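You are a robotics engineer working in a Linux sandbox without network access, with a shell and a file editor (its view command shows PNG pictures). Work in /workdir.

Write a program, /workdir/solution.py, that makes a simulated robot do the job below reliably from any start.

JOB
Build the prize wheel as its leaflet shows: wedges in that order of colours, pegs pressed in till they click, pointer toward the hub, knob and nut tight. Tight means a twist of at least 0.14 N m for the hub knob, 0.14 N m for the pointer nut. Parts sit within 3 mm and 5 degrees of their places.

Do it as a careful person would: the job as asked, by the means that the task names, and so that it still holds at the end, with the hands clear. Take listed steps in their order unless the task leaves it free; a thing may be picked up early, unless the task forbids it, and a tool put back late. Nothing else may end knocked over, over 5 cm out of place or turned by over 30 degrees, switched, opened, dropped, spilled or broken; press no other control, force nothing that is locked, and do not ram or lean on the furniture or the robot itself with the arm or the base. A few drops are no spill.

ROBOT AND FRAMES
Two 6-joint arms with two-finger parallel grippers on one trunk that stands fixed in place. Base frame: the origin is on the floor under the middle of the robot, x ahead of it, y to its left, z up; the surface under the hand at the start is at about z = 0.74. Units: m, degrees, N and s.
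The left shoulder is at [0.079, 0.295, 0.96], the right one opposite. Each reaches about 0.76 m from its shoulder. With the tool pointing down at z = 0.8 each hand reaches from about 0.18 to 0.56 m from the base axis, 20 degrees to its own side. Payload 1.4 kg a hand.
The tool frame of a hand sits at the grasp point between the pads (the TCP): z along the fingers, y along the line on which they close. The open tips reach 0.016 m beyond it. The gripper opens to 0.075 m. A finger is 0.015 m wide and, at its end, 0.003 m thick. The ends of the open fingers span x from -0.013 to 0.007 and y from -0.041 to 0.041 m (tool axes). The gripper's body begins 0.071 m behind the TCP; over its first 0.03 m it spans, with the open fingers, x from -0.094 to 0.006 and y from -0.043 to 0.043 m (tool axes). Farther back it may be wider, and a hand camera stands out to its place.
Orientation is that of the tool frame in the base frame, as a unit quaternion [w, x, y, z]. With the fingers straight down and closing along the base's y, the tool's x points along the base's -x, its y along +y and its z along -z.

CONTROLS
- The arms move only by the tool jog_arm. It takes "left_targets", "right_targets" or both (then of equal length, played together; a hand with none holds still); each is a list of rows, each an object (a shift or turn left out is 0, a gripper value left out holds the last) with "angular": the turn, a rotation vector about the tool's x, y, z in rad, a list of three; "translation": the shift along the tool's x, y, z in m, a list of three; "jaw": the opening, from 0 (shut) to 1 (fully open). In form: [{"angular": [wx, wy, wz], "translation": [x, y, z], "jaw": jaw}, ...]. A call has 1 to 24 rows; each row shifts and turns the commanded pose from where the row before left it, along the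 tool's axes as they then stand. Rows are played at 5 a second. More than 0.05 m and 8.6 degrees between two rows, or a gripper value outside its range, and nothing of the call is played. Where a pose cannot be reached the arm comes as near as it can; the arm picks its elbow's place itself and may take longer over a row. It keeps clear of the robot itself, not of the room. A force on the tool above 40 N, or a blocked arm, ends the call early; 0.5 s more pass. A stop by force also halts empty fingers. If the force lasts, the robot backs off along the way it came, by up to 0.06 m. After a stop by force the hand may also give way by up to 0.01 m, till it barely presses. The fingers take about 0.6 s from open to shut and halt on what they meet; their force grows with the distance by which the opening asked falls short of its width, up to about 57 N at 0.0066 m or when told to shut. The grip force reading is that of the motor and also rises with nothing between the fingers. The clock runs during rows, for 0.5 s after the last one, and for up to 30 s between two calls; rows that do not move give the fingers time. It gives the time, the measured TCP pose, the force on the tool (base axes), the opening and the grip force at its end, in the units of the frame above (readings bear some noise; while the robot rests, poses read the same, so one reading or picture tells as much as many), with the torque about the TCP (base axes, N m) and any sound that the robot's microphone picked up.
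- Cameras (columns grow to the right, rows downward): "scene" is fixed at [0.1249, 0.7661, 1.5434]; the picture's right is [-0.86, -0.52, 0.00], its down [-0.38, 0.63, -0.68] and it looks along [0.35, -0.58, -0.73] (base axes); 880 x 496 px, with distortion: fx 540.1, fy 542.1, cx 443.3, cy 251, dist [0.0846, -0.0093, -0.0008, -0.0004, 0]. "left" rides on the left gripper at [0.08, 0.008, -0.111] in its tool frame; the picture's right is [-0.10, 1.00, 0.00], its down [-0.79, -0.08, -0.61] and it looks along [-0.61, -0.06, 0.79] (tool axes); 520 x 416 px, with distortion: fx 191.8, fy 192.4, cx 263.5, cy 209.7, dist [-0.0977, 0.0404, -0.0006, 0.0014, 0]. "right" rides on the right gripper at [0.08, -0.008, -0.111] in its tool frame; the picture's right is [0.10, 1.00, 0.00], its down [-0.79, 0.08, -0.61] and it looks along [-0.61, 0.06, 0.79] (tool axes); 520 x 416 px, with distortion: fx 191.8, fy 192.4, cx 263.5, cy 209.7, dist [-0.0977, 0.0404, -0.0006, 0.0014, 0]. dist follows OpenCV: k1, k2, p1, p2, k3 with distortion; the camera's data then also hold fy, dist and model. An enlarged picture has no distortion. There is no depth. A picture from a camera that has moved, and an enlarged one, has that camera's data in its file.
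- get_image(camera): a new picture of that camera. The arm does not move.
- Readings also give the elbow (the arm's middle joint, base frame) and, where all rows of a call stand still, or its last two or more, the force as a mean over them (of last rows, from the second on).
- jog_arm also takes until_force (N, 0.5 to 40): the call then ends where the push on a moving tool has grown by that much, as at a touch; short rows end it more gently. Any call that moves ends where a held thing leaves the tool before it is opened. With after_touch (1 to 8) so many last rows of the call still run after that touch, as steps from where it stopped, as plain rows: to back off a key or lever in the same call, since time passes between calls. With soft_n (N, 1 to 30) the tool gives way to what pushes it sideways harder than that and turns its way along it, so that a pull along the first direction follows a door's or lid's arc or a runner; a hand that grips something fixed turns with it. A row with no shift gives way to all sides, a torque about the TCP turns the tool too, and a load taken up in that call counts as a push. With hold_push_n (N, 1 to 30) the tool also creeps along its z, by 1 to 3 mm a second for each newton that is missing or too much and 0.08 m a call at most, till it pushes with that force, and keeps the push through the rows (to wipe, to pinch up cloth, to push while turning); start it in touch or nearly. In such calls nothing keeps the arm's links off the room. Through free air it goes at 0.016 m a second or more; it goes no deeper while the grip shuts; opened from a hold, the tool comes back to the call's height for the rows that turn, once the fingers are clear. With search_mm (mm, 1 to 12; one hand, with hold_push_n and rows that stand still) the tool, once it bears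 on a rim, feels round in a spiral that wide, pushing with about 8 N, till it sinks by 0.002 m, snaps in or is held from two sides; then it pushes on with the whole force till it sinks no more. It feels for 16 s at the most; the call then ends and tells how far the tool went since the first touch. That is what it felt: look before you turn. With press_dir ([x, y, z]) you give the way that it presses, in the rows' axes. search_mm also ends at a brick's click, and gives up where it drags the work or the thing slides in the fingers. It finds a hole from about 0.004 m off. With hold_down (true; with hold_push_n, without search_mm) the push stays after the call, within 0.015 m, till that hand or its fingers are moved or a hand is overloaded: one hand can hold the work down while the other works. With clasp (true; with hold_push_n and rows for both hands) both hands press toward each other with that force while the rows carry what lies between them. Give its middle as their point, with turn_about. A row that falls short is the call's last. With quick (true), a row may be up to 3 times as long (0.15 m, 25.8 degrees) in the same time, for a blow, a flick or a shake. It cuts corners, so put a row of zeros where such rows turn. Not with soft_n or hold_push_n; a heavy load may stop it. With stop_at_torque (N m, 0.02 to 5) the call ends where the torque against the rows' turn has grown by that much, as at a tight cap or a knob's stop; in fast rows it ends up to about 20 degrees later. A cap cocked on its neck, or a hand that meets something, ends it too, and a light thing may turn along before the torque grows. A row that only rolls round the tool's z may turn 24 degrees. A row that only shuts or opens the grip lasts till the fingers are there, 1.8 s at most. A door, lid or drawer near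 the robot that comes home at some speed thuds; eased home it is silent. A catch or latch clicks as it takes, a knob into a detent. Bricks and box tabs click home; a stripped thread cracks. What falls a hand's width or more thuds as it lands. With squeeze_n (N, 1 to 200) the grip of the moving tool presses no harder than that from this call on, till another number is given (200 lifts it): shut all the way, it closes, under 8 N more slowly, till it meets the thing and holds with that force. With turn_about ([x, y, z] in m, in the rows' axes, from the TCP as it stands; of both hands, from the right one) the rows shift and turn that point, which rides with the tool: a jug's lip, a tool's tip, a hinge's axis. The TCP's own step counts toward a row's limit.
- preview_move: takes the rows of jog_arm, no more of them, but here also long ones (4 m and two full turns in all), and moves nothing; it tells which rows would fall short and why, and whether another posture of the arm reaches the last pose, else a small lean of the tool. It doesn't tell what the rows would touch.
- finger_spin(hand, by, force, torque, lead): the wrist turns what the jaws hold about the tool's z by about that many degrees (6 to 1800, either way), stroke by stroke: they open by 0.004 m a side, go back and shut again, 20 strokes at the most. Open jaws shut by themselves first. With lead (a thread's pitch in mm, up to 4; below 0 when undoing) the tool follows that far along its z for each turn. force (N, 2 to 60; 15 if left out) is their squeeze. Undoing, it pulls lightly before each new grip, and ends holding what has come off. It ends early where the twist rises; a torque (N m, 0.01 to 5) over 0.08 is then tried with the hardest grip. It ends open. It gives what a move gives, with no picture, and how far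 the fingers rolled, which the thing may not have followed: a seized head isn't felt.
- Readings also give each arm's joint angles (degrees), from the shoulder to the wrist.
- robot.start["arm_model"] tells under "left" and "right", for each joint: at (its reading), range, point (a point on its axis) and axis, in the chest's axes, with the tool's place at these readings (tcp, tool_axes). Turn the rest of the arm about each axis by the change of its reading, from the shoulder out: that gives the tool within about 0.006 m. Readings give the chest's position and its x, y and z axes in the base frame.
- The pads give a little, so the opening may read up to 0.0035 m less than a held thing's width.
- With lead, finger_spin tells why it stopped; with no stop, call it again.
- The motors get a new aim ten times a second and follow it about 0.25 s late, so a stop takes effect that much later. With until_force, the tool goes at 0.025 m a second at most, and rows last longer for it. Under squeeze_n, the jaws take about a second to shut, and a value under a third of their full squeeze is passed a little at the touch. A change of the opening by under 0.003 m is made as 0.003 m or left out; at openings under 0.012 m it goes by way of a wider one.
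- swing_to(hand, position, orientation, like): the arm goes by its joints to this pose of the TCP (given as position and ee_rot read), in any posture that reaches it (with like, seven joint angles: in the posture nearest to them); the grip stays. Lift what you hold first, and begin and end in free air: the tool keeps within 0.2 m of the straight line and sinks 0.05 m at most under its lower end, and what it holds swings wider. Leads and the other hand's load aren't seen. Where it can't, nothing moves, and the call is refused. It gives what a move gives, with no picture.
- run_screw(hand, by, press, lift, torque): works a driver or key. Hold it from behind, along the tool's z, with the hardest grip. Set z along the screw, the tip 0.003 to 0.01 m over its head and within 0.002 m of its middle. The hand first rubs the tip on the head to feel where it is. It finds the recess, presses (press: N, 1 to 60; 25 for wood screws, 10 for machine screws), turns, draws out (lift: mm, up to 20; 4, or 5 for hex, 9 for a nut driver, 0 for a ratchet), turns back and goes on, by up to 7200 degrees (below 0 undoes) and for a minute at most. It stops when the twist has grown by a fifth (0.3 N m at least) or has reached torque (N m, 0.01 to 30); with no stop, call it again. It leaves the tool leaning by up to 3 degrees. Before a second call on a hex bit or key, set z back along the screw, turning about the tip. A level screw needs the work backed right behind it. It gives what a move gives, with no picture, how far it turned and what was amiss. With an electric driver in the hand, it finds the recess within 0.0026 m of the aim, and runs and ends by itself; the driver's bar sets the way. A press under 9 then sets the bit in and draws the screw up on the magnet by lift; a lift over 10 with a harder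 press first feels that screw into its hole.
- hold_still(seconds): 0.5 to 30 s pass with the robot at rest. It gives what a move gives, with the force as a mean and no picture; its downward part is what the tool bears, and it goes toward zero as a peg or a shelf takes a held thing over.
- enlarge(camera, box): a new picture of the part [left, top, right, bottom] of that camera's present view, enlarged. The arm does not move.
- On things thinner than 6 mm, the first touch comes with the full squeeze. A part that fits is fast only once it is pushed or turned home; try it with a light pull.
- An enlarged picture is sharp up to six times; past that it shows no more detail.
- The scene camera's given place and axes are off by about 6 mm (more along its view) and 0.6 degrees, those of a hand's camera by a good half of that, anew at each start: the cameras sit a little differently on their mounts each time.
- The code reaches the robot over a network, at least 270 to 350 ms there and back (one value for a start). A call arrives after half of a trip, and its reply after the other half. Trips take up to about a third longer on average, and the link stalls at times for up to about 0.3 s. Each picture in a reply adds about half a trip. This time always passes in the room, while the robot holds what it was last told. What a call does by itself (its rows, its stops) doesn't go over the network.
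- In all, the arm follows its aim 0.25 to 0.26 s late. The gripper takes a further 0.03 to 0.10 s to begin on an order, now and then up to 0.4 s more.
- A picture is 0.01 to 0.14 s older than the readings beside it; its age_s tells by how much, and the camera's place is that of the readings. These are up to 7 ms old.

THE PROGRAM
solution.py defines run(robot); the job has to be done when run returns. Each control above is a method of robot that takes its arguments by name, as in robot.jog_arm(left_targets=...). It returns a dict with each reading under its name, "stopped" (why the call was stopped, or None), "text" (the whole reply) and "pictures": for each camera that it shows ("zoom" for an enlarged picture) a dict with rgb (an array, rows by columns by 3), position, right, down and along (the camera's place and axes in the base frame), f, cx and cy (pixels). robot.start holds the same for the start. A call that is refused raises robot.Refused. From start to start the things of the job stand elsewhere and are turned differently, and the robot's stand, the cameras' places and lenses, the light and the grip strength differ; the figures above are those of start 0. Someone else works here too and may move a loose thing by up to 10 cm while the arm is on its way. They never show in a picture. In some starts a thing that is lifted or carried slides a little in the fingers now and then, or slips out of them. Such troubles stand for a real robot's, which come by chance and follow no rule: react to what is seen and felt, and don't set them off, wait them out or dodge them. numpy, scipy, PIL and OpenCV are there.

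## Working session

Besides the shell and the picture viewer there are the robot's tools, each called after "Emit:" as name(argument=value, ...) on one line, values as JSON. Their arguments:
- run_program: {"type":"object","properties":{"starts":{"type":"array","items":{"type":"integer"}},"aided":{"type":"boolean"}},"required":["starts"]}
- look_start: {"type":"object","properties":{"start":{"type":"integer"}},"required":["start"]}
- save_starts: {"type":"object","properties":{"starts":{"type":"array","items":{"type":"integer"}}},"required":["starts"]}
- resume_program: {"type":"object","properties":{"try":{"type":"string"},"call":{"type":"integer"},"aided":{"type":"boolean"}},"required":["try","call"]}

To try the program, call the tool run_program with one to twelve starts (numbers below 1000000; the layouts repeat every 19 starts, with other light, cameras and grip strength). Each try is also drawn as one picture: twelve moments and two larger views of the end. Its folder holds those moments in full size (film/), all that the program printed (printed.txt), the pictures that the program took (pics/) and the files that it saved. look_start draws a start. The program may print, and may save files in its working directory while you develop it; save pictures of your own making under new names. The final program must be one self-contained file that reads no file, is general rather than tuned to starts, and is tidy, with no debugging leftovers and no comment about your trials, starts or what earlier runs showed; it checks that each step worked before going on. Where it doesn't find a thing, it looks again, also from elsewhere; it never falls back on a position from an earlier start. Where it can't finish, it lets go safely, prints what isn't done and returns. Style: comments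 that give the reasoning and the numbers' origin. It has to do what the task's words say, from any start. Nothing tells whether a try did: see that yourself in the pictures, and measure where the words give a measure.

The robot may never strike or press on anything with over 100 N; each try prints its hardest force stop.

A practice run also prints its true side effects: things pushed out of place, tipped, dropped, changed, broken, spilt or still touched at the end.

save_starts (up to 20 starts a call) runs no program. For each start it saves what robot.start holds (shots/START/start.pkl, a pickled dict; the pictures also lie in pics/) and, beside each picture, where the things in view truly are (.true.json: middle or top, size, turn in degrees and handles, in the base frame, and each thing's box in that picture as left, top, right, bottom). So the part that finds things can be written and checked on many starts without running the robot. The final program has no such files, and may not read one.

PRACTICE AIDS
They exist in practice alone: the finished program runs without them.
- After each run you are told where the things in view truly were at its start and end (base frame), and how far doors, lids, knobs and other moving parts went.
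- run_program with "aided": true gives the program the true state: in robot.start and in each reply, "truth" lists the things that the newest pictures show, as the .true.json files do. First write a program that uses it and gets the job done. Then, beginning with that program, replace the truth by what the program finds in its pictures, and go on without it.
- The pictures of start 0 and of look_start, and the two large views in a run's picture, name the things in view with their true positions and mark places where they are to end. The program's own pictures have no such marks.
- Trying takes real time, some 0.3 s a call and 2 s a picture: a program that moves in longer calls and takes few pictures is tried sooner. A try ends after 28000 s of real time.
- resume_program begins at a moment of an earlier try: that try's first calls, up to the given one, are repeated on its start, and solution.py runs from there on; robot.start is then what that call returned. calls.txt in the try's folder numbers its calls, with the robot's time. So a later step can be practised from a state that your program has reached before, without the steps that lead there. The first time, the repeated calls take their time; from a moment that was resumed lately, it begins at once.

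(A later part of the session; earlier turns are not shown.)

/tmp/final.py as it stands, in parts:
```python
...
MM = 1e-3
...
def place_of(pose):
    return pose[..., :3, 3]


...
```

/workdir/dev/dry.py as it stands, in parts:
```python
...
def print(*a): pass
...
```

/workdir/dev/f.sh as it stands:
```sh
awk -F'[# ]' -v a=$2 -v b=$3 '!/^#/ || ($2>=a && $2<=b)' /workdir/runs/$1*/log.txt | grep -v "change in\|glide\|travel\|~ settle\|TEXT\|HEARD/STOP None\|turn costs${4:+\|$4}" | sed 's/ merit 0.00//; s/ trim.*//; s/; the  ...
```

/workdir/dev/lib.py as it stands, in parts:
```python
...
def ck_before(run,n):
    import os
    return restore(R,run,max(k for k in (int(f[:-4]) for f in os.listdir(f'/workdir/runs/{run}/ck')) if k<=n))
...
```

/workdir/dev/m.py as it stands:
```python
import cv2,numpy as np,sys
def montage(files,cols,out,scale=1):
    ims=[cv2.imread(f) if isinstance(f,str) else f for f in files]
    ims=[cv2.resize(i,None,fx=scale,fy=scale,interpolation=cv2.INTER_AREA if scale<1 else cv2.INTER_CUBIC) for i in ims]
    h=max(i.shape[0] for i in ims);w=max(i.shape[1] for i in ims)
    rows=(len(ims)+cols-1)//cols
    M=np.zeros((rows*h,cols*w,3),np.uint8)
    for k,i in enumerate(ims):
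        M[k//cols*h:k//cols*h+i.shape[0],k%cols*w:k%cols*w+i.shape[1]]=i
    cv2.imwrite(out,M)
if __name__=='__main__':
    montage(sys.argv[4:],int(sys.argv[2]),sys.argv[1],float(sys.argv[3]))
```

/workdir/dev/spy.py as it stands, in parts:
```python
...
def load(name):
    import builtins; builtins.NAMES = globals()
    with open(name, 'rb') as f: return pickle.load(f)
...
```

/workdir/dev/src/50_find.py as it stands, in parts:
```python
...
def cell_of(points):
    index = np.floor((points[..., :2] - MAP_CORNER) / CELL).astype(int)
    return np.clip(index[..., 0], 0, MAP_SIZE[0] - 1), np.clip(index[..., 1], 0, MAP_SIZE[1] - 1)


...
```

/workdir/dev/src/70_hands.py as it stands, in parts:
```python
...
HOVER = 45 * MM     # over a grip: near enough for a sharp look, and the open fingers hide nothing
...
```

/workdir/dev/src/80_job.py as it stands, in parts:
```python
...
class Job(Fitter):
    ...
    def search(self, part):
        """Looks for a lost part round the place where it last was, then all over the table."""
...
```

Emit:
run_program(starts=[22,39,38,40,42,43,120,123], aided=true)

```text
start 22: the program ran to its end; ended at 3050 s after 1267 calls; force stops 0; side effects: none; picture: runs/048_start22/film.png
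truly, at the start (base frame, m): wheel stand middle [0.559, -0.034, 0.79], turned -89.0 degrees; thrust bearing middle [0.681, 0.072, 0.746], turned -123.0 degrees; wheel disc middle [0.559, 0.238, 0.756], turned 23.0 degrees; prize wedge middle [0.556, -0.193, 0.746], turned -171.0 degrees; prize wedge middle [0.319, -0.358, 0.746], turned 40.0 degrees; prize wedge middle [0.471, -0.286, 0.746], turned 179.0 degrees; prize wedge middle [0.328, -0.247, 0.746], turned -135.0 degrees; prize wedge middle [0.584, -0.324, 0.746], turned -154.0 degrees; prize wedge middle [0.373, -0.085, 0.746], turned -177.0 degrees; hub collar middle [0.602, 0.101, 0.745], turned 141.0 degrees; pointer post middle [0.487, -0.216, 0.77], turned 158.0 degrees; pointer middle [0.371, 0.367, 0.745], turned -90.0 degrees; wheel peg middle [0.423, 0.021, 0.747], turned -75.0 degrees; wheel peg middle [0.418, 0.208, 0.747], turned 36.0 degrees; wheel peg middle [0.455, 0.016, 0.747], turned -75.0 degrees; wheel peg middle [0.43, 0.101, 0.747], turned -147.0 degrees
truly, at the end (base frame, m): wheel stand middle [0.395, -0.052, 0.79], turned -87.0 degrees; thrust bearing middle [0.394, -0.026, 0.767], turned -162.0 degrees; wheel disc middle [0.393, -0.026, 0.789], turned 153.0 degrees; prize wedge middle [0.396, -0.08, 0.791], turned -87.0 degrees; prize wedge middle [0.442, -0.051, 0.791], turned -27.0 degrees; prize wedge middle [0.439, 0.004, 0.791], turned 33.0 degrees; prize wedge middle [0.391, 0.029, 0.791], turned 93.0 degrees; prize wedge middle [0.345, -0.001, 0.791], turned 153.0 degrees; prize wedge middle [0.347, -0.055, 0.791], turned -147.0 degrees; hub collar middle [0.393, -0.025, 0.81], turned 114.0 degrees; pointer post middle [0.399, -0.128, 0.791], turned 172.0 degrees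; pointer middle [0.398, -0.108, 0.826], turned -88.0 degrees; wheel peg middle [0.341, -0.059, 0.795], turned 22.0 degrees; wheel peg middle [0.338, 0.003, 0.795], turned -124.0 degrees; wheel peg middle [0.448, -0.054, 0.795], turned -140.0 degrees; wheel peg middle [0.39, 0.036, 0.795], turned -37.0 degrees
Mishap: the peg 5 is not where it was.
Mishap: the right arm was stopped at 2935 s: stopped in row 9 (right hand): the held thing left the tool; the commanded pose is now the measured one.
The prize wheel is built.

start 39: the program ran to its end; ended at 2700 s after 1205 calls; force stops 0; side effects: none; picture: runs/048_start39/film.png
truly, at the start (base frame, m): wheel stand middle [0.54, -0.081, 0.79], turned -90.0 degrees; thrust bearing middle [0.303, 0.042, 0.746], turned 5.0 degrees; wheel disc middle [0.596, 0.203, 0.756], turned 154.0 degrees; prize wedge middle [0.563, -0.271, 0.746], turned 106.0 degrees; prize wedge middle [0.349, -0.373, 0.746], turned 12.0 degrees; prize wedge middle [0.44, -0.36, 0.746], turned 18.0 degrees; prize wedge middle [0.34, -0.266, 0.746], turned -167.0 degrees; prize wedge middle [0.536, -0.399, 0.746], turned -113.0 degrees; prize wedge middle [0.43, -0.255, 0.746], turned -175.0 degrees; hub collar middle [0.355, -0.189, 0.745], turned 147.0 degrees; pointer post middle [0.388, -0.065, 0.77], turned 37.0 degrees; pointer middle [0.429, 0.139, 0.745], turned -164.0 degrees; wheel peg middle [0.327, -0.04, 0.747], turned 144.0 degrees; wheel peg middle [0.557, 0.064, 0.747], turned 164.0 degrees; wheel peg middle [0.414, 0.249, 0.747], turned 85.0 degrees; wheel peg middle [0.4, -0.166, 0.747], turned 159.0 degrees
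truly, at the end (base frame, m): wheel stand middle [0.432, -0.1, 0.79], turned -89.0 degrees; wheel disc middle [0.432, -0.074, 0.789], turned -30.0 degrees; prize wedge middle [0.432, -0.129, 0.791], turned -90.0 degrees; prize wedge middle [0.479, -0.101, 0.791], turned -30.0 degrees; prize wedge middle [0.479, -0.046, 0.791], turned 30.0 degrees; prize wedge middle [0.431, -0.02, 0.791], turned 90.0 degrees; prize wedge middle [0.384, -0.047, 0.791], turned 150.0 degrees; prize wedge middle [0.384, -0.102, 0.791], turned -150.0 degrees; hub collar middle [0.432, -0.074, 0.81], turned -126.0 degrees; pointer post middle [0.434, -0.176, 0.791], turned 8.0 degrees; pointer middle [0.433, -0.156, 0.826], turned -90.0 degrees; wheel peg middle [0.485, -0.043, 0.795], turned -64.0 degrees; wheel peg middle [0.378, -0.105, 0.795], turned -77.0 degrees; wheel peg middle [0.432, -0.136, 0.795], turned -66.0 degrees; wheel peg middle [0.431, -0.012, 0.795], turned 80.0 degrees; wheel peg middle [0.378, -0.043, 0.795], turned -64.0 degrees
The prize wheel is built.

start 38: the program ran to its end; ended at 6132 s after 2392 calls; force stops 0; side effects: none; picture: runs/048_start38/film.png
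truly, at the start (base frame, m): wheel stand middle [0.615, 0.122, 0.79], turned -89.0 degrees; thrust bearing middle [0.506, 0.328, 0.746], turned -123.0 degrees; wheel disc middle [0.657, 0.386, 0.756], turned -152.0 degrees; prize wedge middle [0.662, -0.039, 0.746], turned -179.0 degrees; prize wedge middle [0.52, -0.148, 0.746], turned -115.0 degrees; prize wedge middle [0.452, 0.054, 0.746], turned -35.0 degrees; prize wedge middle [0.432, -0.082, 0.746], turned -177.0 degrees; prize wedge middle [0.641, -0.137, 0.746], turned 179.0 degrees; prize wedge middle [0.565, -0.049, 0.746], turned -171.0 degrees; hub collar middle [0.456, 0.169, 0.745], turned -123.0 degrees; pointer post middle [0.409, 0.138, 0.77], turned 172.0 degrees; pointer middle [0.471, 0.41, 0.745], turned 97.0 degrees; wheel peg middle [0.369, 0.309, 0.747], turned 176.0 degrees; wheel peg middle [0.45, 0.299, 0.747], turned 175.0 degrees; wheel peg middle [0.41, 0.507, 0.747], turned 173.0 degrees; wheel peg middle [0.481, 0.553, 0.747], turned 124.0 degrees
truly, at the end (base frame, m): wheel stand middle [0.423, 0.088, 0.79], turned -81.0 degrees; thrust bearing middle [0.419, 0.114, 0.767], turned -153.0 degrees; wheel disc middle [0.419, 0.114, 0.789], turned -22.0 degrees; prize wedge middle [0.426, 0.059, 0.791], turned -82.0 degrees; prize wedge middle [0.47, 0.093, 0.791], turned -22.0 degrees; prize wedge middle [0.462, 0.148, 0.791], turned 38.0 degrees; prize wedge middle [0.412, 0.168, 0.791], turned 98.0 degrees; prize wedge middle [0.368, 0.135, 0.791], turned 158.0 degrees; prize wedge middle [0.376, 0.08, 0.791], turned -142.0 degrees; hub collar middle [0.419, 0.113, 0.81], turned -146.0 degrees; pointer post middle [0.436, 0.013, 0.791], turned 121.0 degrees; pointer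 middle [0.434, 0.033, 0.826], turned -85.0 degrees; wheel peg middle [0.362, 0.137, 0.795], turned 65.0 degrees; wheel peg middle [0.477, 0.09, 0.795], turned 66.0 degrees; wheel peg middle [0.428, 0.052, 0.795], turned -5.0 degrees; wheel peg middle [0.37, 0.076, 0.795], turned -33.0 degrees
Mishap: the left arm was stopped at 3101 s: stopped in row 1 (left hand): the held thing left the tool; the commanded pose is now the measured one.
Mishap: the nut is nowhere to be seen.
Mishap: no hand can move the nut as it has to.
Mishap: the nut is nowhere to be seen.
Mishap: the nut is not where it was.
Mishap: the pointer is nowhere to be seen.
Mishap: the fingers did not get round the post.
Mishap: the post is not where it was.
Mishap: the pointer is nowhere to be seen.
Mishap: the post is not where it was.
Mishap: the nut is nowhere to be seen.
Mishap: the post is not where it was.
Mishap: the pointer is not where it was.
Mishap: the pointer is nowhere to be seen.
Mishap: the post is not where it was.
Mishap: the fingers did not get round the post.
Mishap: the post is not where it was.
Not done: post, pointer, nut

start 40: the program ran to its end; ended at 3177 s after 1367 calls; force stops 0; side effects: none; picture: runs/048_start40/film.png
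truly, at the start (base frame, m): wheel stand middle [0.59, 0.069, 0.79], turned -90.0 degrees; thrust bearing middle [0.48, 0.167, 0.746], turned 168.0 degrees; wheel disc middle [0.669, 0.304, 0.756], turned -95.0 degrees; prize wedge middle [0.613, -0.101, 0.746], turned 124.0 degrees; prize wedge middle [0.386, -0.237, 0.746], turned -22.0 degrees; prize wedge middle [0.532, -0.228, 0.746], turned -74.0 degrees; prize wedge middle [0.388, -0.131, 0.746], turned -75.0 degrees; prize wedge middle [0.655, -0.214, 0.746], turned 27.0 degrees; prize wedge middle [0.448, 0.038, 0.746], turned -88.0 degrees; hub collar middle [0.401, 0.096, 0.745], turned -2.0 degrees; pointer post middle [0.423, -0.058, 0.77], turned -167.0 degrees; pointer middle [0.509, 0.362, 0.745], turned -165.0 degrees; wheel peg middle [0.446, 0.553, 0.747], turned 62.0 degrees; wheel peg middle [0.497, 0.493, 0.747], turned 109.0 degrees; wheel peg middle [0.733, 0.168, 0.747], turned -63.0 degrees; wheel peg middle [0.547, 0.299, 0.747], turned 83.0 degrees
truly, at the end (base frame, m): wheel stand middle [0.414, -0.054, 0.79], turned -83.0 degrees; thrust bearing middle [0.411, -0.029, 0.767], turned 160.0 degrees; wheel disc middle [0.411, -0.028, 0.789], turned -23.0 degrees; prize wedge middle [0.417, -0.083, 0.791], turned -83.0 degrees; prize wedge middle [0.461, -0.05, 0.791], turned -23.0 degrees; prize wedge middle [0.455, 0.004, 0.791], turned 37.0 degrees; prize wedge middle [0.405, 0.026, 0.791], turned 97.0 degrees; prize wedge middle [0.361, -0.006, 0.791], turned 157.0 degrees; prize wedge middle [0.367, -0.061, 0.791], turned -143.0 degrees; hub collar middle [0.411, -0.028, 0.81], turned -75.0 degrees; pointer post middle [0.423, -0.13, 0.791], turned -169.0 degrees; pointer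 middle [0.421, -0.11, 0.826], turned -84.0 degrees; wheel peg middle [0.468, -0.053, 0.795], turned -120.0 degrees; wheel peg middle [0.361, -0.065, 0.795], turned -115.0 degrees; wheel peg middle [0.461, 0.009, 0.795], turned -25.0 degrees; wheel peg middle [0.354, -0.004, 0.795], turned -122.0 degrees
Mishap: the purple wedge is not where it was.
The prize wheel is built.

start 42: the program ran to its end; ended at 2414 s after 932 calls; force stops 0; side effects: pw yellow on the floor; picture: runs/048_start42/film.png
truly, at the start (base frame, m): wheel stand middle [0.606, 0.057, 0.79], turned -85.0 degrees; thrust bearing middle [0.465, 0.01, 0.746], turned -13.0 degrees; wheel disc middle [0.621, 0.339, 0.756], turned -1.0 degrees; prize wedge middle [0.596, -0.14, 0.746], turned -18.0 degrees; prize wedge middle [0.379, -0.238, 0.746], turned 88.0 degrees; prize wedge middle [0.495, -0.231, 0.746], turned -173.0 degrees; prize wedge middle [0.395, -0.138, 0.746], turned -20.0 degrees; prize wedge middle [0.629, -0.24, 0.746], turned -121.0 degrees; prize wedge middle [0.495, -0.129, 0.746], turned -1.0 degrees; hub collar middle [0.472, 0.383, 0.745], turned 142.0 degrees; pointer post middle [0.451, 0.06, 0.77], turned -120.0 degrees; pointer middle [0.491, 0.264, 0.745], turned 70.0 degrees; wheel peg middle [0.571, 0.46, 0.747], turned -166.0 degrees; wheel peg middle [0.413, 0.124, 0.747], turned -137.0 degrees; wheel peg middle [0.594, 0.211, 0.747], turned -171.0 degrees; wheel peg middle [0.548, 0.193, 0.747], turned -161.0 degrees
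truly, at the end (base frame, m): wheel stand middle [0.422, 0.014, 0.79], turned -84.0 degrees; thrust bearing middle [0.419, 0.04, 0.767], turned -82.0 degrees; wheel disc middle [0.419, 0.04, 0.789], turned -40.0 degrees; prize wedge middle [0.47, 0.059, 0.791], turned 20.0 degrees; prize wedge middle [0.011, -0.614, 0.006], turned -5.0 degrees; prize wedge middle [0.377, 0.075, 0.791], turned 140.0 degrees; prize wedge middle [0.533, -0.164, 0.746], turned 121.0 degrees; prize wedge middle [0.408, -0.017, 0.791], turned -100.0 degrees; prize wedge middle [0.461, 0.005, 0.791], turned -40.0 degrees; hub collar middle [0.472, 0.383, 0.745], turned 142.0 degrees; pointer post middle [0.465, 0.329, 0.77], turned -120.0 degrees; pointer middle [0.491, 0.264, 0.745], turned 70.0 degrees; wheel peg middle [0.571, 0.46, 0.747], turned -166.0 degrees; wheel peg middle [0.444, 0.512, 0.747], turned 50.0 degrees; wheel peg middle [0.594, 0.211, 0.747], turned -171.0 degrees; wheel peg middle [0.548, 0.193, 0.747], turned -161.0 degrees
Mishap: the yellow wedge is not where it was.
Mishap: the right arm was stopped at 557 s: stopped in row 5 (right hand): the held thing left the tool; the commanded pose is now the measured one.
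Mishap: the right arm was stopped at 608 s: stopped in row 7 (right hand): the held thing left the tool; the commanded pose is now the measured one.
Mishap: the yellow wedge is nowhere to be seen.
Mishap: the right arm was stopped at 1202 s: stopped in row 4 (right hand): the held thing left the tool; the commanded pose is now the measured one.
Mishap: the yellow wedge is nowhere to be seen.
Mishap: the yellow wedge is nowhere to be seen.
Mishap: the orange wedge is not where it was.
Mishap: the yellow wedge is nowhere to be seen.
Mishap: the yellow wedge is nowhere to be seen.
Not done: yellow wedge, orange wedge, peg 1, peg 2, peg 3, peg 4, peg 5, peg 6, collar, knob, post, pointer, nut

start 43: the program ran to its end; ended at 3321 s after 1395 calls; force stops 0; side effects: none; picture: runs/048_start43/film.png
truly, at the start (base frame, m): wheel stand middle [0.64, -0.081, 0.79], turned -90.0 degrees; thrust bearing middle [0.531, 0.0, 0.746], turned -94.0 degrees; wheel disc middle [0.658, 0.14, 0.756], turned 106.0 degrees; prize wedge middle [0.682, -0.263, 0.746], turned -69.0 degrees; prize wedge middle [0.47, -0.378, 0.746], turned 171.0 degrees; prize wedge middle [0.604, -0.372, 0.746], turned -173.0 degrees; prize wedge middle [0.411, -0.273, 0.746], turned 34.0 degrees; prize wedge middle [0.69, -0.364, 0.746], turned 86.0 degrees; prize wedge middle [0.582, -0.244, 0.746], turned 178.0 degrees; hub collar middle [0.513, -0.131, 0.745], turned 37.0 degrees; pointer post middle [0.561, 0.327, 0.77], turned -81.0 degrees; pointer middle [0.496, 0.291, 0.745], turned 76.0 degrees; wheel peg middle [0.44, 0.328, 0.747], turned 126.0 degrees; wheel peg middle [0.48, -0.012, 0.747], turned 172.0 degrees; wheel peg middle [0.516, 0.095, 0.747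], turned 40.0 degrees; wheel peg middle [0.539, -0.057, 0.747], turned -180.0 degrees
truly, at the end (base frame, m): wheel stand middle [0.462, -0.125, 0.79], turned -91.0 degrees; thrust bearing middle [0.462, -0.099, 0.767], turned -122.0 degrees; wheel disc middle [0.462, -0.099, 0.789], turned -31.0 degrees; prize wedge middle [0.461, -0.154, 0.791], turned -91.0 degrees; prize wedge middle [0.509, -0.128, 0.791], turned -31.0 degrees; prize wedge middle [0.511, -0.073, 0.791], turned 28.0 degrees; prize wedge middle [0.464, -0.044, 0.791], turned 89.0 degrees; prize wedge middle [0.416, -0.071, 0.791], turned 149.0 degrees; prize wedge middle [0.415, -0.126, 0.791], turned -151.0 degrees; hub collar middle [0.462, -0.099, 0.81], turned 67.0 degrees; pointer post middle [0.461, -0.201, 0.791], turned -117.0 degrees; pointer middle [0.461, -0.181, 0.826], turned -91.0 degrees; wheel peg middle [0.517, -0.07, 0.794], turned 21.0 degrees; wheel peg middle [0.409, -0.067, 0.795], turned 20.0 degrees; wheel peg middle [0.461, -0.161, 0.795], turned 36.0 degrees; wheel peg middle [0.464, -0.037, 0.795], turned 111.0 degrees
Mishap: the knob is not where it was.
Mishap: the peg 1 did not click.
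Mishap: the right arm was stopped at 3177 s: stopped in row 9 (right hand): the held thing left the tool; the commanded pose is now the measured one.
The prize wheel is built.

start 120: the program ran to its end; ended at 3649 s after 1352 calls; force stops 0; side effects: none; picture: runs/048_start120/film.png
truly, at the start (base frame, m): wheel stand middle [0.54, 0.019, 0.79], turned -90.0 degrees; thrust bearing middle [0.422, -0.026, 0.746], turned 65.0 degrees; wheel disc middle [0.599, 0.372, 0.756], turned 118.0 degrees; prize wedge middle [0.623, -0.134, 0.746], turned 176.0 degrees; prize wedge middle [0.375, -0.274, 0.746], turned -171.0 degrees; prize wedge middle [0.496, -0.263, 0.746], turned -170.0 degrees; prize wedge middle [0.392, -0.134, 0.746], turned 174.0 degrees; prize wedge middle [0.591, -0.267, 0.746], turned 59.0 degrees; prize wedge middle [0.526, -0.154, 0.746], turned 172.0 degrees; hub collar middle [0.433, 0.04, 0.745], turned 31.0 degrees; pointer post middle [0.631, 0.101, 0.77], turned -177.0 degrees; pointer middle [0.44, 0.248, 0.745], turned 154.0 degrees; wheel peg middle [0.328, 0.084, 0.747], turned 104.0 degrees; wheel peg middle [0.463, 0.165, 0.747], turned 172.0 degrees; wheel peg middle [0.637, 0.183, 0.747], turned -159.0 degrees; wheel peg middle [0.353, 0.011, 0.747], turned -129.0 degrees
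truly, at the end (base frame, m): wheel stand middle [0.368, -0.101, 0.79], turned -90.0 degrees; thrust bearing middle [0.512, -0.034, 0.755], turned 82.0 degrees; wheel disc middle [0.599, 0.372, 0.756], turned 118.0 degrees; prize wedge middle [0.623, -0.134, 0.746], turned 176.0 degrees; prize wedge middle [0.375, -0.274, 0.746], turned -171.0 degrees; prize wedge middle [0.496, -0.263, 0.746], turned -170.0 degrees; prize wedge middle [0.576, 0.225, 0.746], turned -159.0 degrees; prize wedge middle [0.591, -0.267, 0.746], turned 59.0 degrees; prize wedge middle [0.526, -0.154, 0.746], turned 172.0 degrees; hub collar middle [0.417, -0.233, 0.745], turned 36.0 degrees; pointer post middle [0.515, -0.033, 0.781], turned 90.0 degrees; pointer middle [0.44, 0.248, 0.745], turned 154.0 degrees; wheel peg middle [0.328, 0.084, 0.747], turned 104.0 degrees; wheel peg middle [0.463, 0.165, 0.747], turned 172.0 degrees; wheel peg middle [0.637, 0.183, 0.747], turned -159.0 degrees; wheel peg middle [0.458, 0.392, 0.747], turned -153.0 degrees
Mishap: dev drop 169.
Mishap: the knob is not where it was.
Mishap: dev drop 273.
Mishap: dev drop 335.
Mishap: dev drop 391.
Mishap: the bearing is nowhere to be seen.
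Mishap: the post is not where it was.
Mishap: the fingers did not close on the bearing.
Mishap: the bearing is not where it was.
Mishap: the bearing is nowhere to be seen.
Mishap: the post is not where it was.
Mishap: the fingers did not close on the bearing.
Mishap: the bearing is not where it was.
Mishap: the bearing is not where it was.
Mishap: the bearing is nowhere to be seen.
Mishap: the post is not where it was.
Mishap: the bearing is nowhere to be seen.
Mishap: dev drop 1065.
Mishap: the post is nowhere to be seen.
Mishap: the bearing is nowhere to be seen.
Not done: bearing, disc, red wedge, yellow wedge, blue wedge, orange wedge, green wedge, purple wedge, peg 1, peg 2, peg 3, peg 4, peg 5, peg 6, collar, knob, post, pointer, nut

start 123: the program ran to its end; ended at 4679 s after 1777 calls; force stops 0; side effects: none; picture: runs/048_start123/film.png
truly, at the start (base frame, m): wheel stand middle [0.64, -0.081, 0.79], turned -90.0 degrees; thrust bearing middle [0.737, -0.155, 0.746], turned 175.0 degrees; wheel disc middle [0.691, 0.161, 0.756], turned 62.0 degrees; prize wedge middle [0.666, -0.261, 0.746], turned -170.0 degrees; prize wedge middle [0.474, -0.348, 0.746], turned 4.0 degrees; prize wedge middle [0.583, -0.374, 0.746], turned 165.0 degrees; prize wedge middle [0.489, -0.23, 0.746], turned 58.0 degrees; prize wedge middle [0.677, -0.386, 0.746], turned 179.0 degrees; prize wedge middle [0.581, -0.258, 0.746], turned -179.0 degrees; hub collar middle [0.408, -0.219, 0.745], turned 104.0 degrees; pointer post middle [0.437, -0.075, 0.77], turned 151.0 degrees; pointer middle [0.519, 0.091, 0.745], turned -94.0 degrees; wheel peg middle [0.424, 0.283, 0.747], turned 160.0 degrees; wheel peg middle [0.495, -0.076, 0.747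], turned -67.0 degrees; wheel peg middle [0.489, 0.216, 0.747], turned 24.0 degrees; wheel peg middle [0.533, 0.176, 0.747], turned 152.0 degrees
truly, at the end (base frame, m): wheel stand middle [0.451, -0.154, 0.79], turned -93.0 degrees; thrust bearing middle [0.588, -0.136, 0.746], turned 79.0 degrees; wheel disc middle [0.691, 0.161, 0.756], turned 62.0 degrees; prize wedge middle [0.666, -0.261, 0.746], turned -170.0 degrees; prize wedge middle [0.474, -0.348, 0.746], turned 4.0 degrees; prize wedge middle [0.603, -0.338, 0.746], turned 165.0 degrees; prize wedge middle [0.569, 0.065, 0.746], turned 41.0 degrees; prize wedge middle [0.677, -0.386, 0.746], turned 179.0 degrees; prize wedge middle [0.577, -0.257, 0.746], turned -178.0 degrees; hub collar middle [0.621, -0.117, 0.745], turned 154.0 degrees; pointer post middle [0.447, -0.23, 0.791], turned -66.0 degrees; pointer middle [0.519, 0.091, 0.745], turned -94.0 degrees; wheel peg middle [0.424, 0.283, 0.747], turned 160.0 degrees; wheel peg middle [0.476, 0.369, 0.747], turned 10.0 degrees; wheel peg middle [0.489, 0.216, 0.747], turned 24.0 degrees; wheel peg middle [0.533, 0.176, 0.747], turned 152.0 degrees
Mishap: the right arm was stopped at 150 s: stopped in row 7 (right hand): the held thing left the tool; the commanded pose is now the measured one.
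Mishap: dev drop 232.
Mishap: dev drop 302.
Mishap: the knob has shifted in the fingers.
Mishap: dev drop 380.
Mishap: no hand can move the nut as it has to.
Mishap: the nut is nowhere to be seen.
Mishap: dev drop 542.
Mishap: the collar is nowhere to be seen.
Mishap: dev drop 683.
Mishap: dev drop 719.
Mishap: the fingers did not get round the collar.
Mishap: the bearing is not where it was.
Mishap: the fingers did not close on the bearing.
Mishap: the bearing is not where it was.
Mishap: the bearing is nowhere to be seen.
Mishap: dev drop 1003.
Mishap: the bearing is nowhere to be seen.
Mishap: the nut is not where it was.
Mishap: the fingers did not close on the bearing.
Mishap: the bearing is not where it was.
Mishap: the bearing is nowhere to be seen.
Mishap: dev drop 1361.
Mishap: the knob is not where it was.
Mishap: the knob is not where it was.
Mishap: the knob has shifted in the fingers.
Mishap: the knob is not where it was.
Mishap: dev drop 1560.
Mishap: the fingers did not close on the nut.
Mishap: dev drop 1650.
Mishap: dev drop 1677.
Mishap: dev drop 1712.
Mishap: the knob is not where it was.
Mishap: the knob is not where it was.
Not done: bearing, disc, red wedge, yellow wedge, blue wedge, orange wedge, green wedge, purple wedge, peg 1, peg 2, peg 3, peg 4, peg 5, peg 6, collar, knob, pointer, nut
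```

```bash
cd /workdir/dev; grep -n TROUBLE ../runs/048_start42/log.txt | cut -c1-120; W=170 bash f.sh 048_start42 200 340 "settle\|lower\|CHECK"
```

```text
271:#202 TROUBLE the yellow wedge is not where it was
296:#222 TROUBLE the right arm was stopped at 557 s: stopped in row 5 (right hand): the held thing left the tool; the co
321:#242 TROUBLE the right arm was stopped at 608 s: stopped in row 7 (right hand): the held thing left the tool; the co
393:#346 TROUBLE the yellow wedge is nowhere to be seen
598:#472 TROUBLE the right arm was stopped at 1202 s: stopped in row 4 (right hand): the held thing left the tool; the c
669:#576 TROUBLE the yellow wedge is nowhere to be seen
760:#691 TROUBLE the yellow wedge is nowhere to be seen
785:#708 TROUBLE the orange wedge is not where it was
856:#812 TROUBLE the yellow wedge is nowhere to be seen
946:#927 TROUBLE the yellow wedge is nowhere to be seen
#200 T wedge(420,-250,6 y87 t0)
#202 spot yellow wedge q 0.05 merit 0.02 [0.0 0.0 -5.8] [4.0 -6.5 0.2]
#202 TROUBLE the yellow wedge is not where it was
#214 found yellow wedge 0.79 [418.3 -234.6 -0.4] 0
#214 PLAN yellow wedge right cost 0.97 final True tilt 10.00 width 50.00 span 50.00
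#217 spot yellow wedge q 0.94 merit 0.93 [0.0 0.1 0.0] [-0.8 -0.5 0.2]
#220 reach yellow wedge [-1.4 0.3 1.2]
#221 gap 48.80 of 50.00
#222 ~ T wedge(387,-253,6 y116 t0)
#222 TROUBLE the right arm was stopped at 557 s: stopped in row 5 (right hand): the held thing left the tool
#234 found yellow wedge 0.87 [382.5 -237.8 -0.3] 0
#234 PLAN yellow wedge right cost 1.10 final True tilt 10.00 width 50.00 span 50.00
#237 spot yellow wedge q 0.93 merit 0.92 [-0.2 0.2 -0.0] [-1.4 -0.8 -0.1]
#240 reach yellow wedge [1.1 0.3 1.3]
#241 gap 48.80 of 50.00
#242 ~ T wedge(126,-584,-715 y26 t49)
#242 HEARD/STOP thud, thud stopped in row 7 (right hand): the held thing left the tool
#242 TROUBLE the right arm was stopped at 608 s: stopped in row 7 (right hand): the held thing left the tool
#243 ~ T wedge(11,-614,-734 y-5 t0)
```

View /workdir/runs/048_start42/film.png

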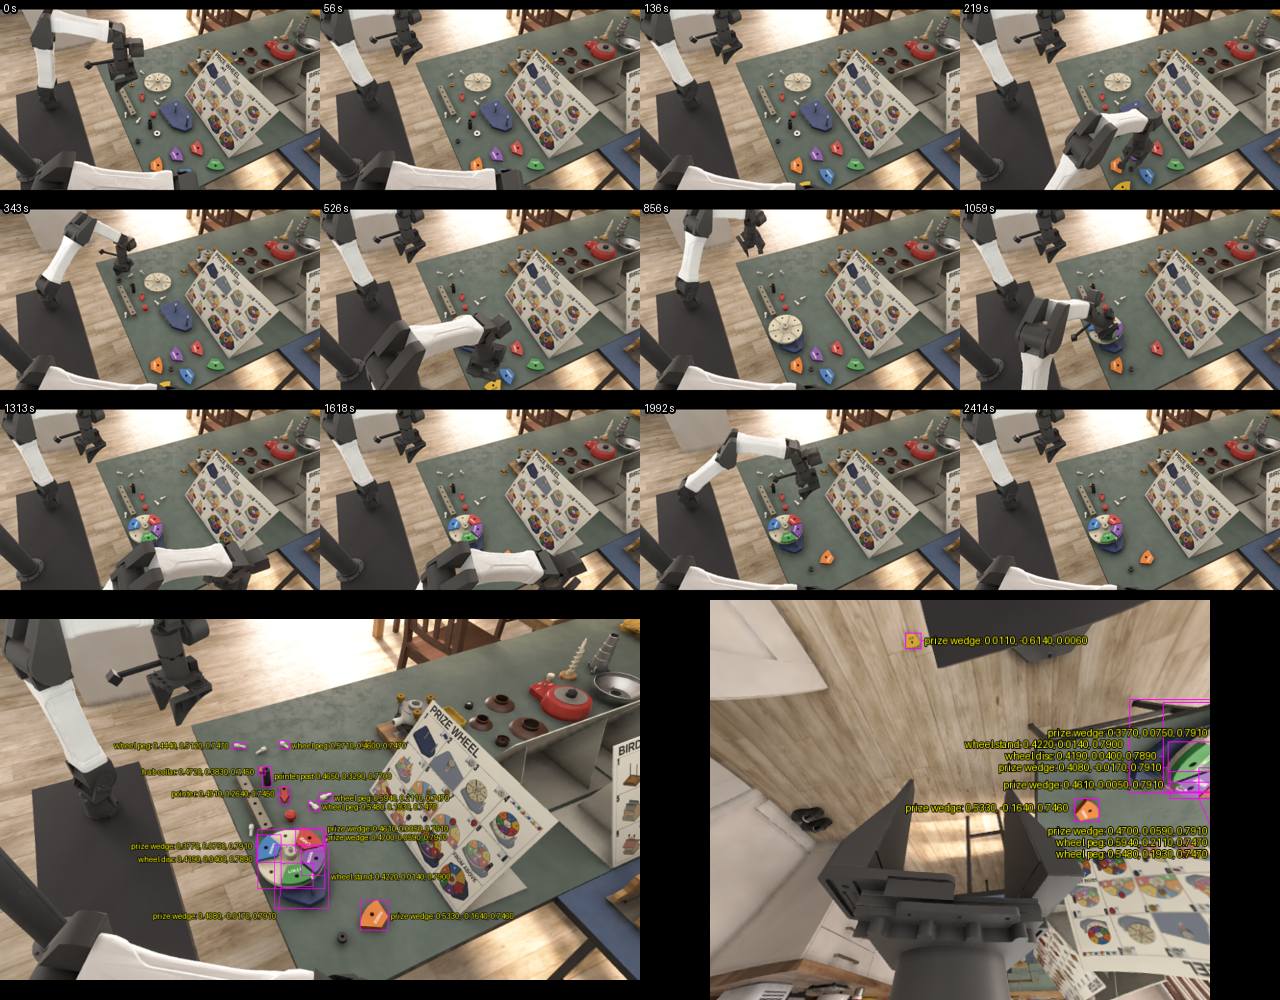

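```bash
cd /workdir/dev; sed -n '222p;242p;472p' ../runs/048_start42/calls.txt | cut -c1-400; ls ../runs/048_start42; W=170 bash f.sh 048_start42 464 490 "settle\|lower\|CHECK"; for r in ../runs/0[2-4]*; do n=$(grep -c "TROUBLE.*left the tool\|TROUBLE.*slipped" $r/log.txt 2>/dev/null); [ "${n:-0}" -gt 0 ] && echo -n "$(basename $r):$n "; done
```

```text
222 557.4 s jog_arm
242 607.8 s jog_arm
472 1202.0 s jog_arm
calls.txt
ck
film
film.png
fits
log.txt
pics
printed.txt
solution.py
#465 spot orange wedge q 0.88 merit 0.81 [0.1 -0.3 0.2] [-0.5 0.5 1.2]
#470 reach orange wedge [-0.9 -0.3 -0.3]
#471 gap 48.80 of 50.00
#472 ~ T wedge(533,-164,6 y121 t0)
#472 TROUBLE the right arm was stopped at 1202 s: stopped in row 4 (right hand): the held thing left the tool
043_start30:2 044_start21:2 044_start23:2 045_start29:1 045_start47:1 045_start49:1 047_start35:1 047_start36:1 047_start37:1 048_start123:1 048_start22:1 048_start38:1 048_start42:3 048_start43:1 
```

```bash
cd /workdir/dev; for r in 043_start30 044_start21 044_start23 045_start29 045_start47 045_start49 047_start35 047_start36 047_start37 048_start123 048_start22 048_start38 048_start42 048_start43; do echo "== $r"; grep -n "TROUBLE.*left the tool\|TROUBLE.*slipped" ../runs/$r/log.txt | cut -d: -f1 | while read n; do head -n $n ../runs/$r/log.txt | grep "PLAN\|HOVER" | tail -1 | cut -c1-90;  head -n $((n+3)) ../runs/$r/log.txt | tail -9 | grep " T \|gap\|HEARD\|stroke\|travel" | sed 's/; the comm.*//' | cut -c1-130; done; done; grep -l SLID ../runs/0[34]*/log.txt | wc -l; grep -h SLID ../runs/04*/log.txt | cut -c1-100 | head -20
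```

```text
== 043_start30
#173 PLAN bearing left cost 0.06 final True tilt 8.00 width 32.00 span 32.00
#180 gap 30.90 of 32.00
#180 ~ travel left ease 2 floor 0.10
#181 ~ T bearing(495,183,6 y0 t0)
#181 HEARD/STOP None stopped in row 6 (left hand): the held thing left the tool
#184 ~ travel left ease 2 floor 0.04
#393 PLAN purple wedge right cost 0.75 final True tilt 0.00 width 50.00 span 50.00
#402 gap 48.90 of 50.00
#402 ~ travel right ease 2 floor 0.16
#403 ~ T wedge(424,-214,25 y-33 t67)
#403 HEARD/STOP None stopped in row 5 (right hand): the held thing left the tool
#404 ~ T wedge(439,-224,6 y-33 t0)
== 044_start21
#69 PLAN purple wedge left cost 3.22 final False tilt 8.00 width 66.60 span 66.60
#79 gap 65.40 of 66.60
#79 ~ travel left ease 2 floor 0.08
#80 ~ T wedge(432,54,6 y-93 t0)
#80 HEARD/STOP None stopped in row 5 (left hand): the held thing left the tool
#83 ~ travel left ease 2 floor 0.04
#135 PLAN bearing left cost 0.29 final True tilt 16.00 width 32.00 span 32.00
#143 gap 31.20 of 32.00
#143 ~ travel left ease 2 floor 0.12
#144 HEARD/STOP None stopped in row 7 (left hand): the held thing left the tool
#147 ~ travel left ease 2 floor 0.04
== 044_start23
#105 PLAN bearing left cost 3.29 final False tilt 0.00 width 32.00 span 32.00
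#113 gap 31.00 of 32.00
#113 ~ travel left ease 2 floor 0.10
#114 ~ T bearing(512,145,6 y0 t0)
#114 HEARD/STOP None stopped in row 9 (left hand): the held thing left the tool
#117 ~ travel left ease 2 floor 0.04
#892 PLAN collar left cost 0.07 final True tilt 0.00 width 24.00 span 24.00
#900 gap 22.50 of 24.00
#900 ~ travel left ease 2 floor 0.10
#901 ~ T collar(467,392,5 y0 t0)
#901 HEARD/STOP None stopped in row 5 (left hand): the held thing left the tool
#904 ~ travel left ease 2 floor 0.04
== 045_start29
#104 PLAN orange wedge left cost 3.65 final False tilt 16.00 width 66.60 span 66.60
#113 gap 65.50 of 66.60
#113 ~ travel left ease 2 floor 0.10
#114 T wedge(449,27,6 y-82 t0) peg(427,103,7 y-99 t90)
#114 HEARD/STOP None stopped in row 5 (left hand): the held thing left the tool
#115 T peg(427,109,7 y-69 t91)
== 045_start47
#203 PLAN disc left cost 1.24 final True tilt 37.00 width 28.00 span 28.00
#214 gap 26.70 of 28.00
#214 ~ travel left ease 2 floor 0.18
#215 ~ T disc(671,168,16 y63 t0)
#215 HEARD/STOP None stopped in row 5 (left hand): the held thing left the tool
#218 ~ travel left ease 2 floor 0.04
== 045_start49
#1073 HOVER nut right 0.03
#1252 T wedge(415,-94,51 y-29 t0) wedge(319,-42,51 y151 t0)
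#1252 ~ gap 21.30 of 21.00
#1253 T stand(366,-93,50 y-90 t0) bearing(366,-67,27 y0 t0) wedge(413,-40,51 y31 t0) wedge(319,-95,51 y-149 t0) post(367,-170,51 y
#1253 HEARD/STOP None stopped in row 9 (right hand): the held thing left the tool
#1256 T collar(365,-67,70 y0 t0)
== 047_start35
#1176 HOVER nut right 0.49
#1351 stroke 42 [1.8 -1.1 -1.7] gap 21.50 Mz 140
#1354 ~ gap 20.70 of 21.00
#1355 T stand(410,38,50 y-96 t0) disc(412,64,49 y-96 t0) wedge(407,10,51 y-96 t0) wedge(457,33,51 y-36 t0) wedge(462,87,51 y24 t0)
#1355 HEARD/STOP None stopped in row 9 (right hand): the held thing left the tool
#1358 ~ travel right ease 2 floor 0.04
== 047_start36
#1172 HOVER nut right 0.05
#1344 ~ stroke 42 [3.3 -2.8 -1.3] gap 21.10 Mz 130
#1347 ~ gap 21.10 of 21.00
#1348 T stand(425,-78,50 y-85 t0) wedge(473,-74,51 y-24 t0) collar(423,-52,70 y0 t0) post(433,-154,51 y0 t0) pointer(430,-134,86 y
#1348 HEARD/STOP None stopped in row 9 (right hand): the held thing left the tool
#1351 ~ travel right ease 2 floor 0.04
== 047_start37
#1102 HOVER nut right 0.09
#1282 ~ stroke 44 [4.6 -1.1 -1.1] gap 21.00 Mz 130
#1285 ~ gap 21.30 of 21.00
#1286 T stand(449,-117,50 y-92 t0) disc(450,-91,49 y-152 t0) wedge(448,-146,51 y-92 t0) wedge(496,-120,51 y-32 t0) wedge(499,-65,5
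#1286 HEARD/STOP None stopped in row 9 (right hand): the held thing left the tool
#1289 ~ travel right ease 2 floor 0.04
== 048_start123
#55 PLAN collar right cost 3.15 final False tilt 0.00 width 24.00 span 24.00
#62 gap 22.50 of 24.00
#62 ~ travel right ease 2 floor 0.06
#63 ~ T collar(474,-248,17 y0 t0)
#63 HEARD/STOP None stopped in row 7 (right hand): the held thing left the tool
#66 ~ travel right ease 2 floor 0.04
== 048_start22
#1042 HOVER nut right 0.10
#1214 ~ stroke 42 [1.2 -1.8 -0.9] gap 21.40 Mz 110
#1217 ~ gap 20.80 of 21.00
#1218 T post(399,-128,51 y0 t0)
#1218 HEARD/STOP None stopped in row 9 (right hand): the held thing left the tool
#1221 ~ travel right ease 2 floor 0.04
== 048_start38
#1129 HOVER nut left 2.31
#1316 T wedge(468,102,51 y-27 t0) wedge(466,157,51 y33 t0) post(426,24,51 y0 t0)
#1316 ~ stroke 45 [9.3 1.8 -1.0] gap 12.70 Mz 40
#1317 T bearing(420,126,27 y0 t0) disc(420,126,49 y-27 t0) collar(420,126,70 y0 t0) pointer(424,44,86 y-88 t0) peg(475,98,55 y0 t0
#1317 HEARD/STOP None stopped in row 1 (left hand): the held thing left the tool
#1320 ~ travel left ease 2 floor 0.04
== 048_start42
#214 PLAN yellow wedge right cost 0.97 final True tilt 10.00 width 50.00 span 50.00
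#221 gap 48.80 of 50.00
#221 ~ travel right ease 2 floor 0.16
#222 ~ T wedge(387,-253,6 y116 t0)
#222 HEARD/STOP None stopped in row 5 (right hand): the held thing left the tool
#225 ~ travel right ease 2 floor 0.04
#234 PLAN yellow wedge right cost 1.10 final True tilt 10.00 width 50.00 span 50.00
#241 gap 48.80 of 50.00
#241 ~ travel right ease 2 floor 0.16
#242 ~ T wedge(126,-584,-715 y26 t49)
#242 HEARD/STOP thud, thud stopped in row 7 (right hand): the held thing left the tool
#243 ~ T wedge(11,-614,-734 y-5 t0)
#462 PLAN orange wedge right cost 1.15 final True tilt 8.00 width 50.00 span 50.00
#471 gap 48.80 of 50.00
#471 ~ travel right ease 2 floor 0.14
#472 ~ T wedge(533,-164,6 y121 t0)
#472 HEARD/STOP None stopped in row 4 (right hand): the held thing left the tool
#475 ~ travel right ease 2 floor 0.04
== 048_start43
#1138 HOVER nut right 0.51
#1326 ~ stroke 46 [3.4 2.3 1.0] gap 20.80 Mz 50
#1329 ~ gap 21.10 of 21.00
#1330 T stand(462,-125,50 y-91 t0) bearing(462,-99,27 y0 t0) disc(462,-99,49 y-31 t0) wedge(416,-71,51 y149 t0) collar(462,-99,70 
#1330 HEARD/STOP None stopped in row 9 (right hand): the held thing left the tool
#1333 ~ travel right ease 2 floor 0.04
20
#69 SLID post q 0.81 merit 0.00 [-0.3 -0.3 -0.2] [-1.6 1.9 1.3]
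#102 SLID peg 6 q 0.87 merit 0.00 [-0.7 0.4 -0.1] [-0.4 0.1 3.0]
#621 SLID peg 4 q 0.73 merit 0.00 [19.4 3.8 -1.0] [-2.2 14.3 -9.7]
#750 SLID peg 5 q 0.73 merit 0.00 [-6.0 10.1 0.3] [-5.4 -2.7 0.5]
#750 SLID peg 5 q 0.79 merit 0.00 [-5.5 10.9 0.1] [-5.5 -3.0 -0.4]
#805 SLID peg 2 q 0.71 merit 0.00 [0.6 0.8 -0.5] [6.4 -4.9 1.2]
#628 SLID peg 2 q 0.66 merit 0.00 [-3.7 -10.3 -1.1] [6.0 -2.4 -2.5]
#1008 SLID pointer q 0.94 merit 0.00 [-0.2 -1.0 1.0] [0.8 -0.4 -2.5]
#402 SLID peg 1 q 0.81 merit 0.00 [-0.8 -2.0 0.1] [2.6 -0.6 0.9]
#1018 SLID nut q 0.81 merit 0.00 [1.3 -0.7 -0.3] [2.1 2.2 3.6]
#268 SLID purple wedge q 0.89 merit 0.00 [8.9 -3.2 0.9] [-0.3 2.2 -6.2]
#99 SLID nut q 0.77 merit 0.00 [3.7 0.9 -0.4] [1.5 0.4 -0.2]
#1351 SLID nut q 0.83 merit 0.00 [-1.5 -0.3 -0.0] [1.0 0.0 -3.6]
#437 SLID nut q 0.66 merit 0.00 [0.1 0.3 20.9] [3.2 -4.1 -0.8]
#453 SLID nut q 0.85 merit 0.00 [0.4 -1.6 0.4] [3.9 0.8 -0.6]
#126 SLID nut q 0.82 merit 0.00 [-0.5 -0.6 0.3] [3.0 -0.6 0.1]
#1150 SLID nut q 0.77 merit 0.00 [2.3 7.7 -0.5] [0.7 -0.7 3.5]
#1165 SLID nut q 0.79 merit 0.00 [1.2 -0.7 -0.3] [1.9 0.7 -1.4]
#98 SLID peg 5 q 0.83 merit 0.00 [-0.2 0.1 0.0] [1.8 4.4 0.3]
#430 SLID post q 0.74 merit 0.00 [0.3 -0.3 0.0] [-0.6 1.8 0.7]
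```

```bash
cd /workdir/dev; cat > t4.py <<'EOF'
exec(open('/workdir/dev/lib.py').read())
import re
for run in sorted(glob.glob('/workdir/runs/0[2-4]*')):
    try: L=open(run+'/log.txt').read().splitlines()
    except: continue
    plan=None
    for i,l in enumerate(L):
        if ' PLAN ' in l: plan=l
        if ' HOVER ' in l: plan=None
        if 'TROUBLE' in l and ('left the tool' in l or 'slipped' in l) and plan:
            n=int(plan.split()[0][1:]); name=re.search(r'PLAN (.*) (left|right) ',plan).group(1)
            try: job=ck_before(run.split('/')[-1],n)
            except Exception as e: print(run,'no ck'); continue
            p=job.bench.parts[name]; before=place_of(p.pose)
            f=[x for x in L[i:] if 'found '+name in x][:1]
            after=np.array(re.search(r'\[(.*?)\]',f[0]).group(1).split(),float)*MM if f else None
            fl=[x for x in L[:i] if 'travel' in x][-1].split()[-1]
            print(run[14:],name,'row',re.search(r'row (\d+)',l).group(1) if 'row' in l else '-','floor',fl,'tilt',plan.split('tilt')[1].split()[0],'w',plan.split('width')[1].split()[0],'edge %.0f'%(job.bench.inside[cell_of(before)]/MM),'moved',None if after is None else ((after-before)/MM).round())
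EOF
python3 t4.py; cat > t5.py <<'EOF'
exec(open('/workdir/dev/lib.py').read())
for s in range(19):
    arms,P,inside,fix=load(f'/workdir/dev/found/{s}.pkl')
    print(s,sorted([(int(inside[cell_of(place_of(T))]/MM),k.split()[-1] if 'wedge' in k else k.split()[0]) for k,(T,r) in P.items()])[:7])
EOF
python3 t5.py
```

```text
043_start30 bearing row 6 floor 0.10 tilt 8.00 w 32.00 edge 204 moved [ 5.  8. -0.]
043_start30 purple wedge row 5 floor 0.16 tilt 0.00 w 50.00 edge 84 moved [19. 26.  0.]
044_start21 purple wedge row 5 floor 0.08 tilt 8.00 w 66.60 edge 112 moved [-14.  14.  -2.]
044_start21 bearing row 7 floor 0.12 tilt 16.00 w 32.00 edge 144 moved [ 3. -3. -2.]
044_start23 bearing row 9 floor 0.10 tilt 0.00 w 32.00 edge 129 moved [ 44. 137.  -2.]
044_start23 collar row 5 floor 0.10 tilt 0.00 w 24.00 edge 137 moved [-5. 11. -3.]
045_start29 orange wedge row 5 floor 0.10 tilt 16.00 w 66.60 edge 120 moved None
045_start47 disc row 5 floor 0.18 tilt 37.00 w 28.00 edge 306 moved [-19.   8.   1.]
048_start123 collar row 7 floor 0.06 tilt 0.00 w 24.00 edge 22 moved [ 67. -30.  12.]
048_start42 yellow wedge row 5 floor 0.16 tilt 10.00 w 50.00 edge 43 moved [-36.  -3.  -0.]
048_start42 yellow wedge row 7 floor 0.16 tilt 10.00 w 50.00 edge 42 moved None
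048_start42 orange wedge row 4 floor 0.14 tilt 8.00 w 50.00 edge 129 moved [-2.  4.  0.]
0 [(9, 'knob'), (35, 'peg'), (48, 'peg'), (52, 'nut'), (72, 'post'), (73, 'peg'), (83, 'wedge')]
1 [(16, 'bearing'), (29, 'wedge'), (36, 'knob'), (46, 'wedge'), (52, 'peg'), (63, 'wedge'), (66, 'collar')]
2 [(2, 'peg'), (47, 'wedge'), (53, 'wedge'), (54, 'wedge'), (65, 'collar'), (75, 'wedge'), (86, 'post')]
3 [(32, 'peg'), (33, 'wedge'), (36, 'wedge'), (46, 'knob'), (59, 'wedge'), (61, 'nut'), (79, 'wedge')]
4 [(21, 'peg'), (29, 'nut'), (41, 'wedge'), (43, 'wedge'), (56, 'wedge'), (65, 'wedge'), (92, 'peg')]
5 [(25, 'peg'), (32, 'wedge'), (41, 'peg'), (61, 'wedge'), (63, 'wedge'), (81, 'wedge'), (84, 'knob')]
6 [(25, 'peg'), (61, 'wedge'), (69, 'knob'), (73, 'wedge'), (76, 'wedge'), (83, 'peg'), (84, 'peg')]
7 [(17, 'collar'), (25, 'peg'), (42, 'bearing'), (42, 'knob'), (47, 'peg'), (54, 'wedge'), (57, 'wedge')]
8 [(20, 'nut'), (30, 'bearing'), (34, 'wedge'), (36, 'peg'), (46, 'wedge'), (53, 'wedge'), (76, 'wedge')]
9 [(16, 'nut'), (22, 'collar'), (24, 'peg'), (45, 'peg'), (50, 'wedge'), (52, 'post'), (66, 'wedge')]
10 [(15, 'peg'), (22, 'knob'), (28, 'nut'), (32, 'wedge'), (35, 'bearing'), (49, 'wedge'), (50, 'peg')]
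11 [(16, 'knob'), (43, 'wedge'), (71, 'bearing'), (72, 'wedge'), (76, 'wedge'), (80, 'wedge'), (89, 'peg')]
12 [(5, 'peg'), (21, 'nut'), (22, 'bearing'), (45, 'peg'), (48, 'wedge'), (66, 'wedge'), (67, 'collar')]
13 [(14, 'bearing'), (34, 'peg'), (47, 'wedge'), (56, 'wedge'), (69, 'peg'), (80, 'wedge'), (90, 'wedge')]
14 [(17, 'peg'), (20, 'peg'), (39, 'wedge'), (52, 'wedge'), (55, 'nut'), (59, 'wedge'), (79, 'bearing')]
15 [(5, 'peg'), (29, 'peg'), (36, 'nut'), (39, 'peg'), (61, 'knob'), (66, 'wedge'), (82, 'wedge')]
16 [(35, 'wedge'), (39, 'peg'), (66, 'nut'), (78, 'wedge'), (81, 'pointer'), (83, 'wedge'), (92, 'peg')]
17 [(9, 'peg'), (29, 'peg'), (36, 'peg'), (38, 'bearing'), (42, 'wedge'), (44, 'wedge'), (83, 'post')]
18 [(38, 'peg'), (42, 'knob'), (45, 'peg'), (52, 'wedge'), (68, 'wedge'), (75, 'wedge'), (80, 'nut')]
```

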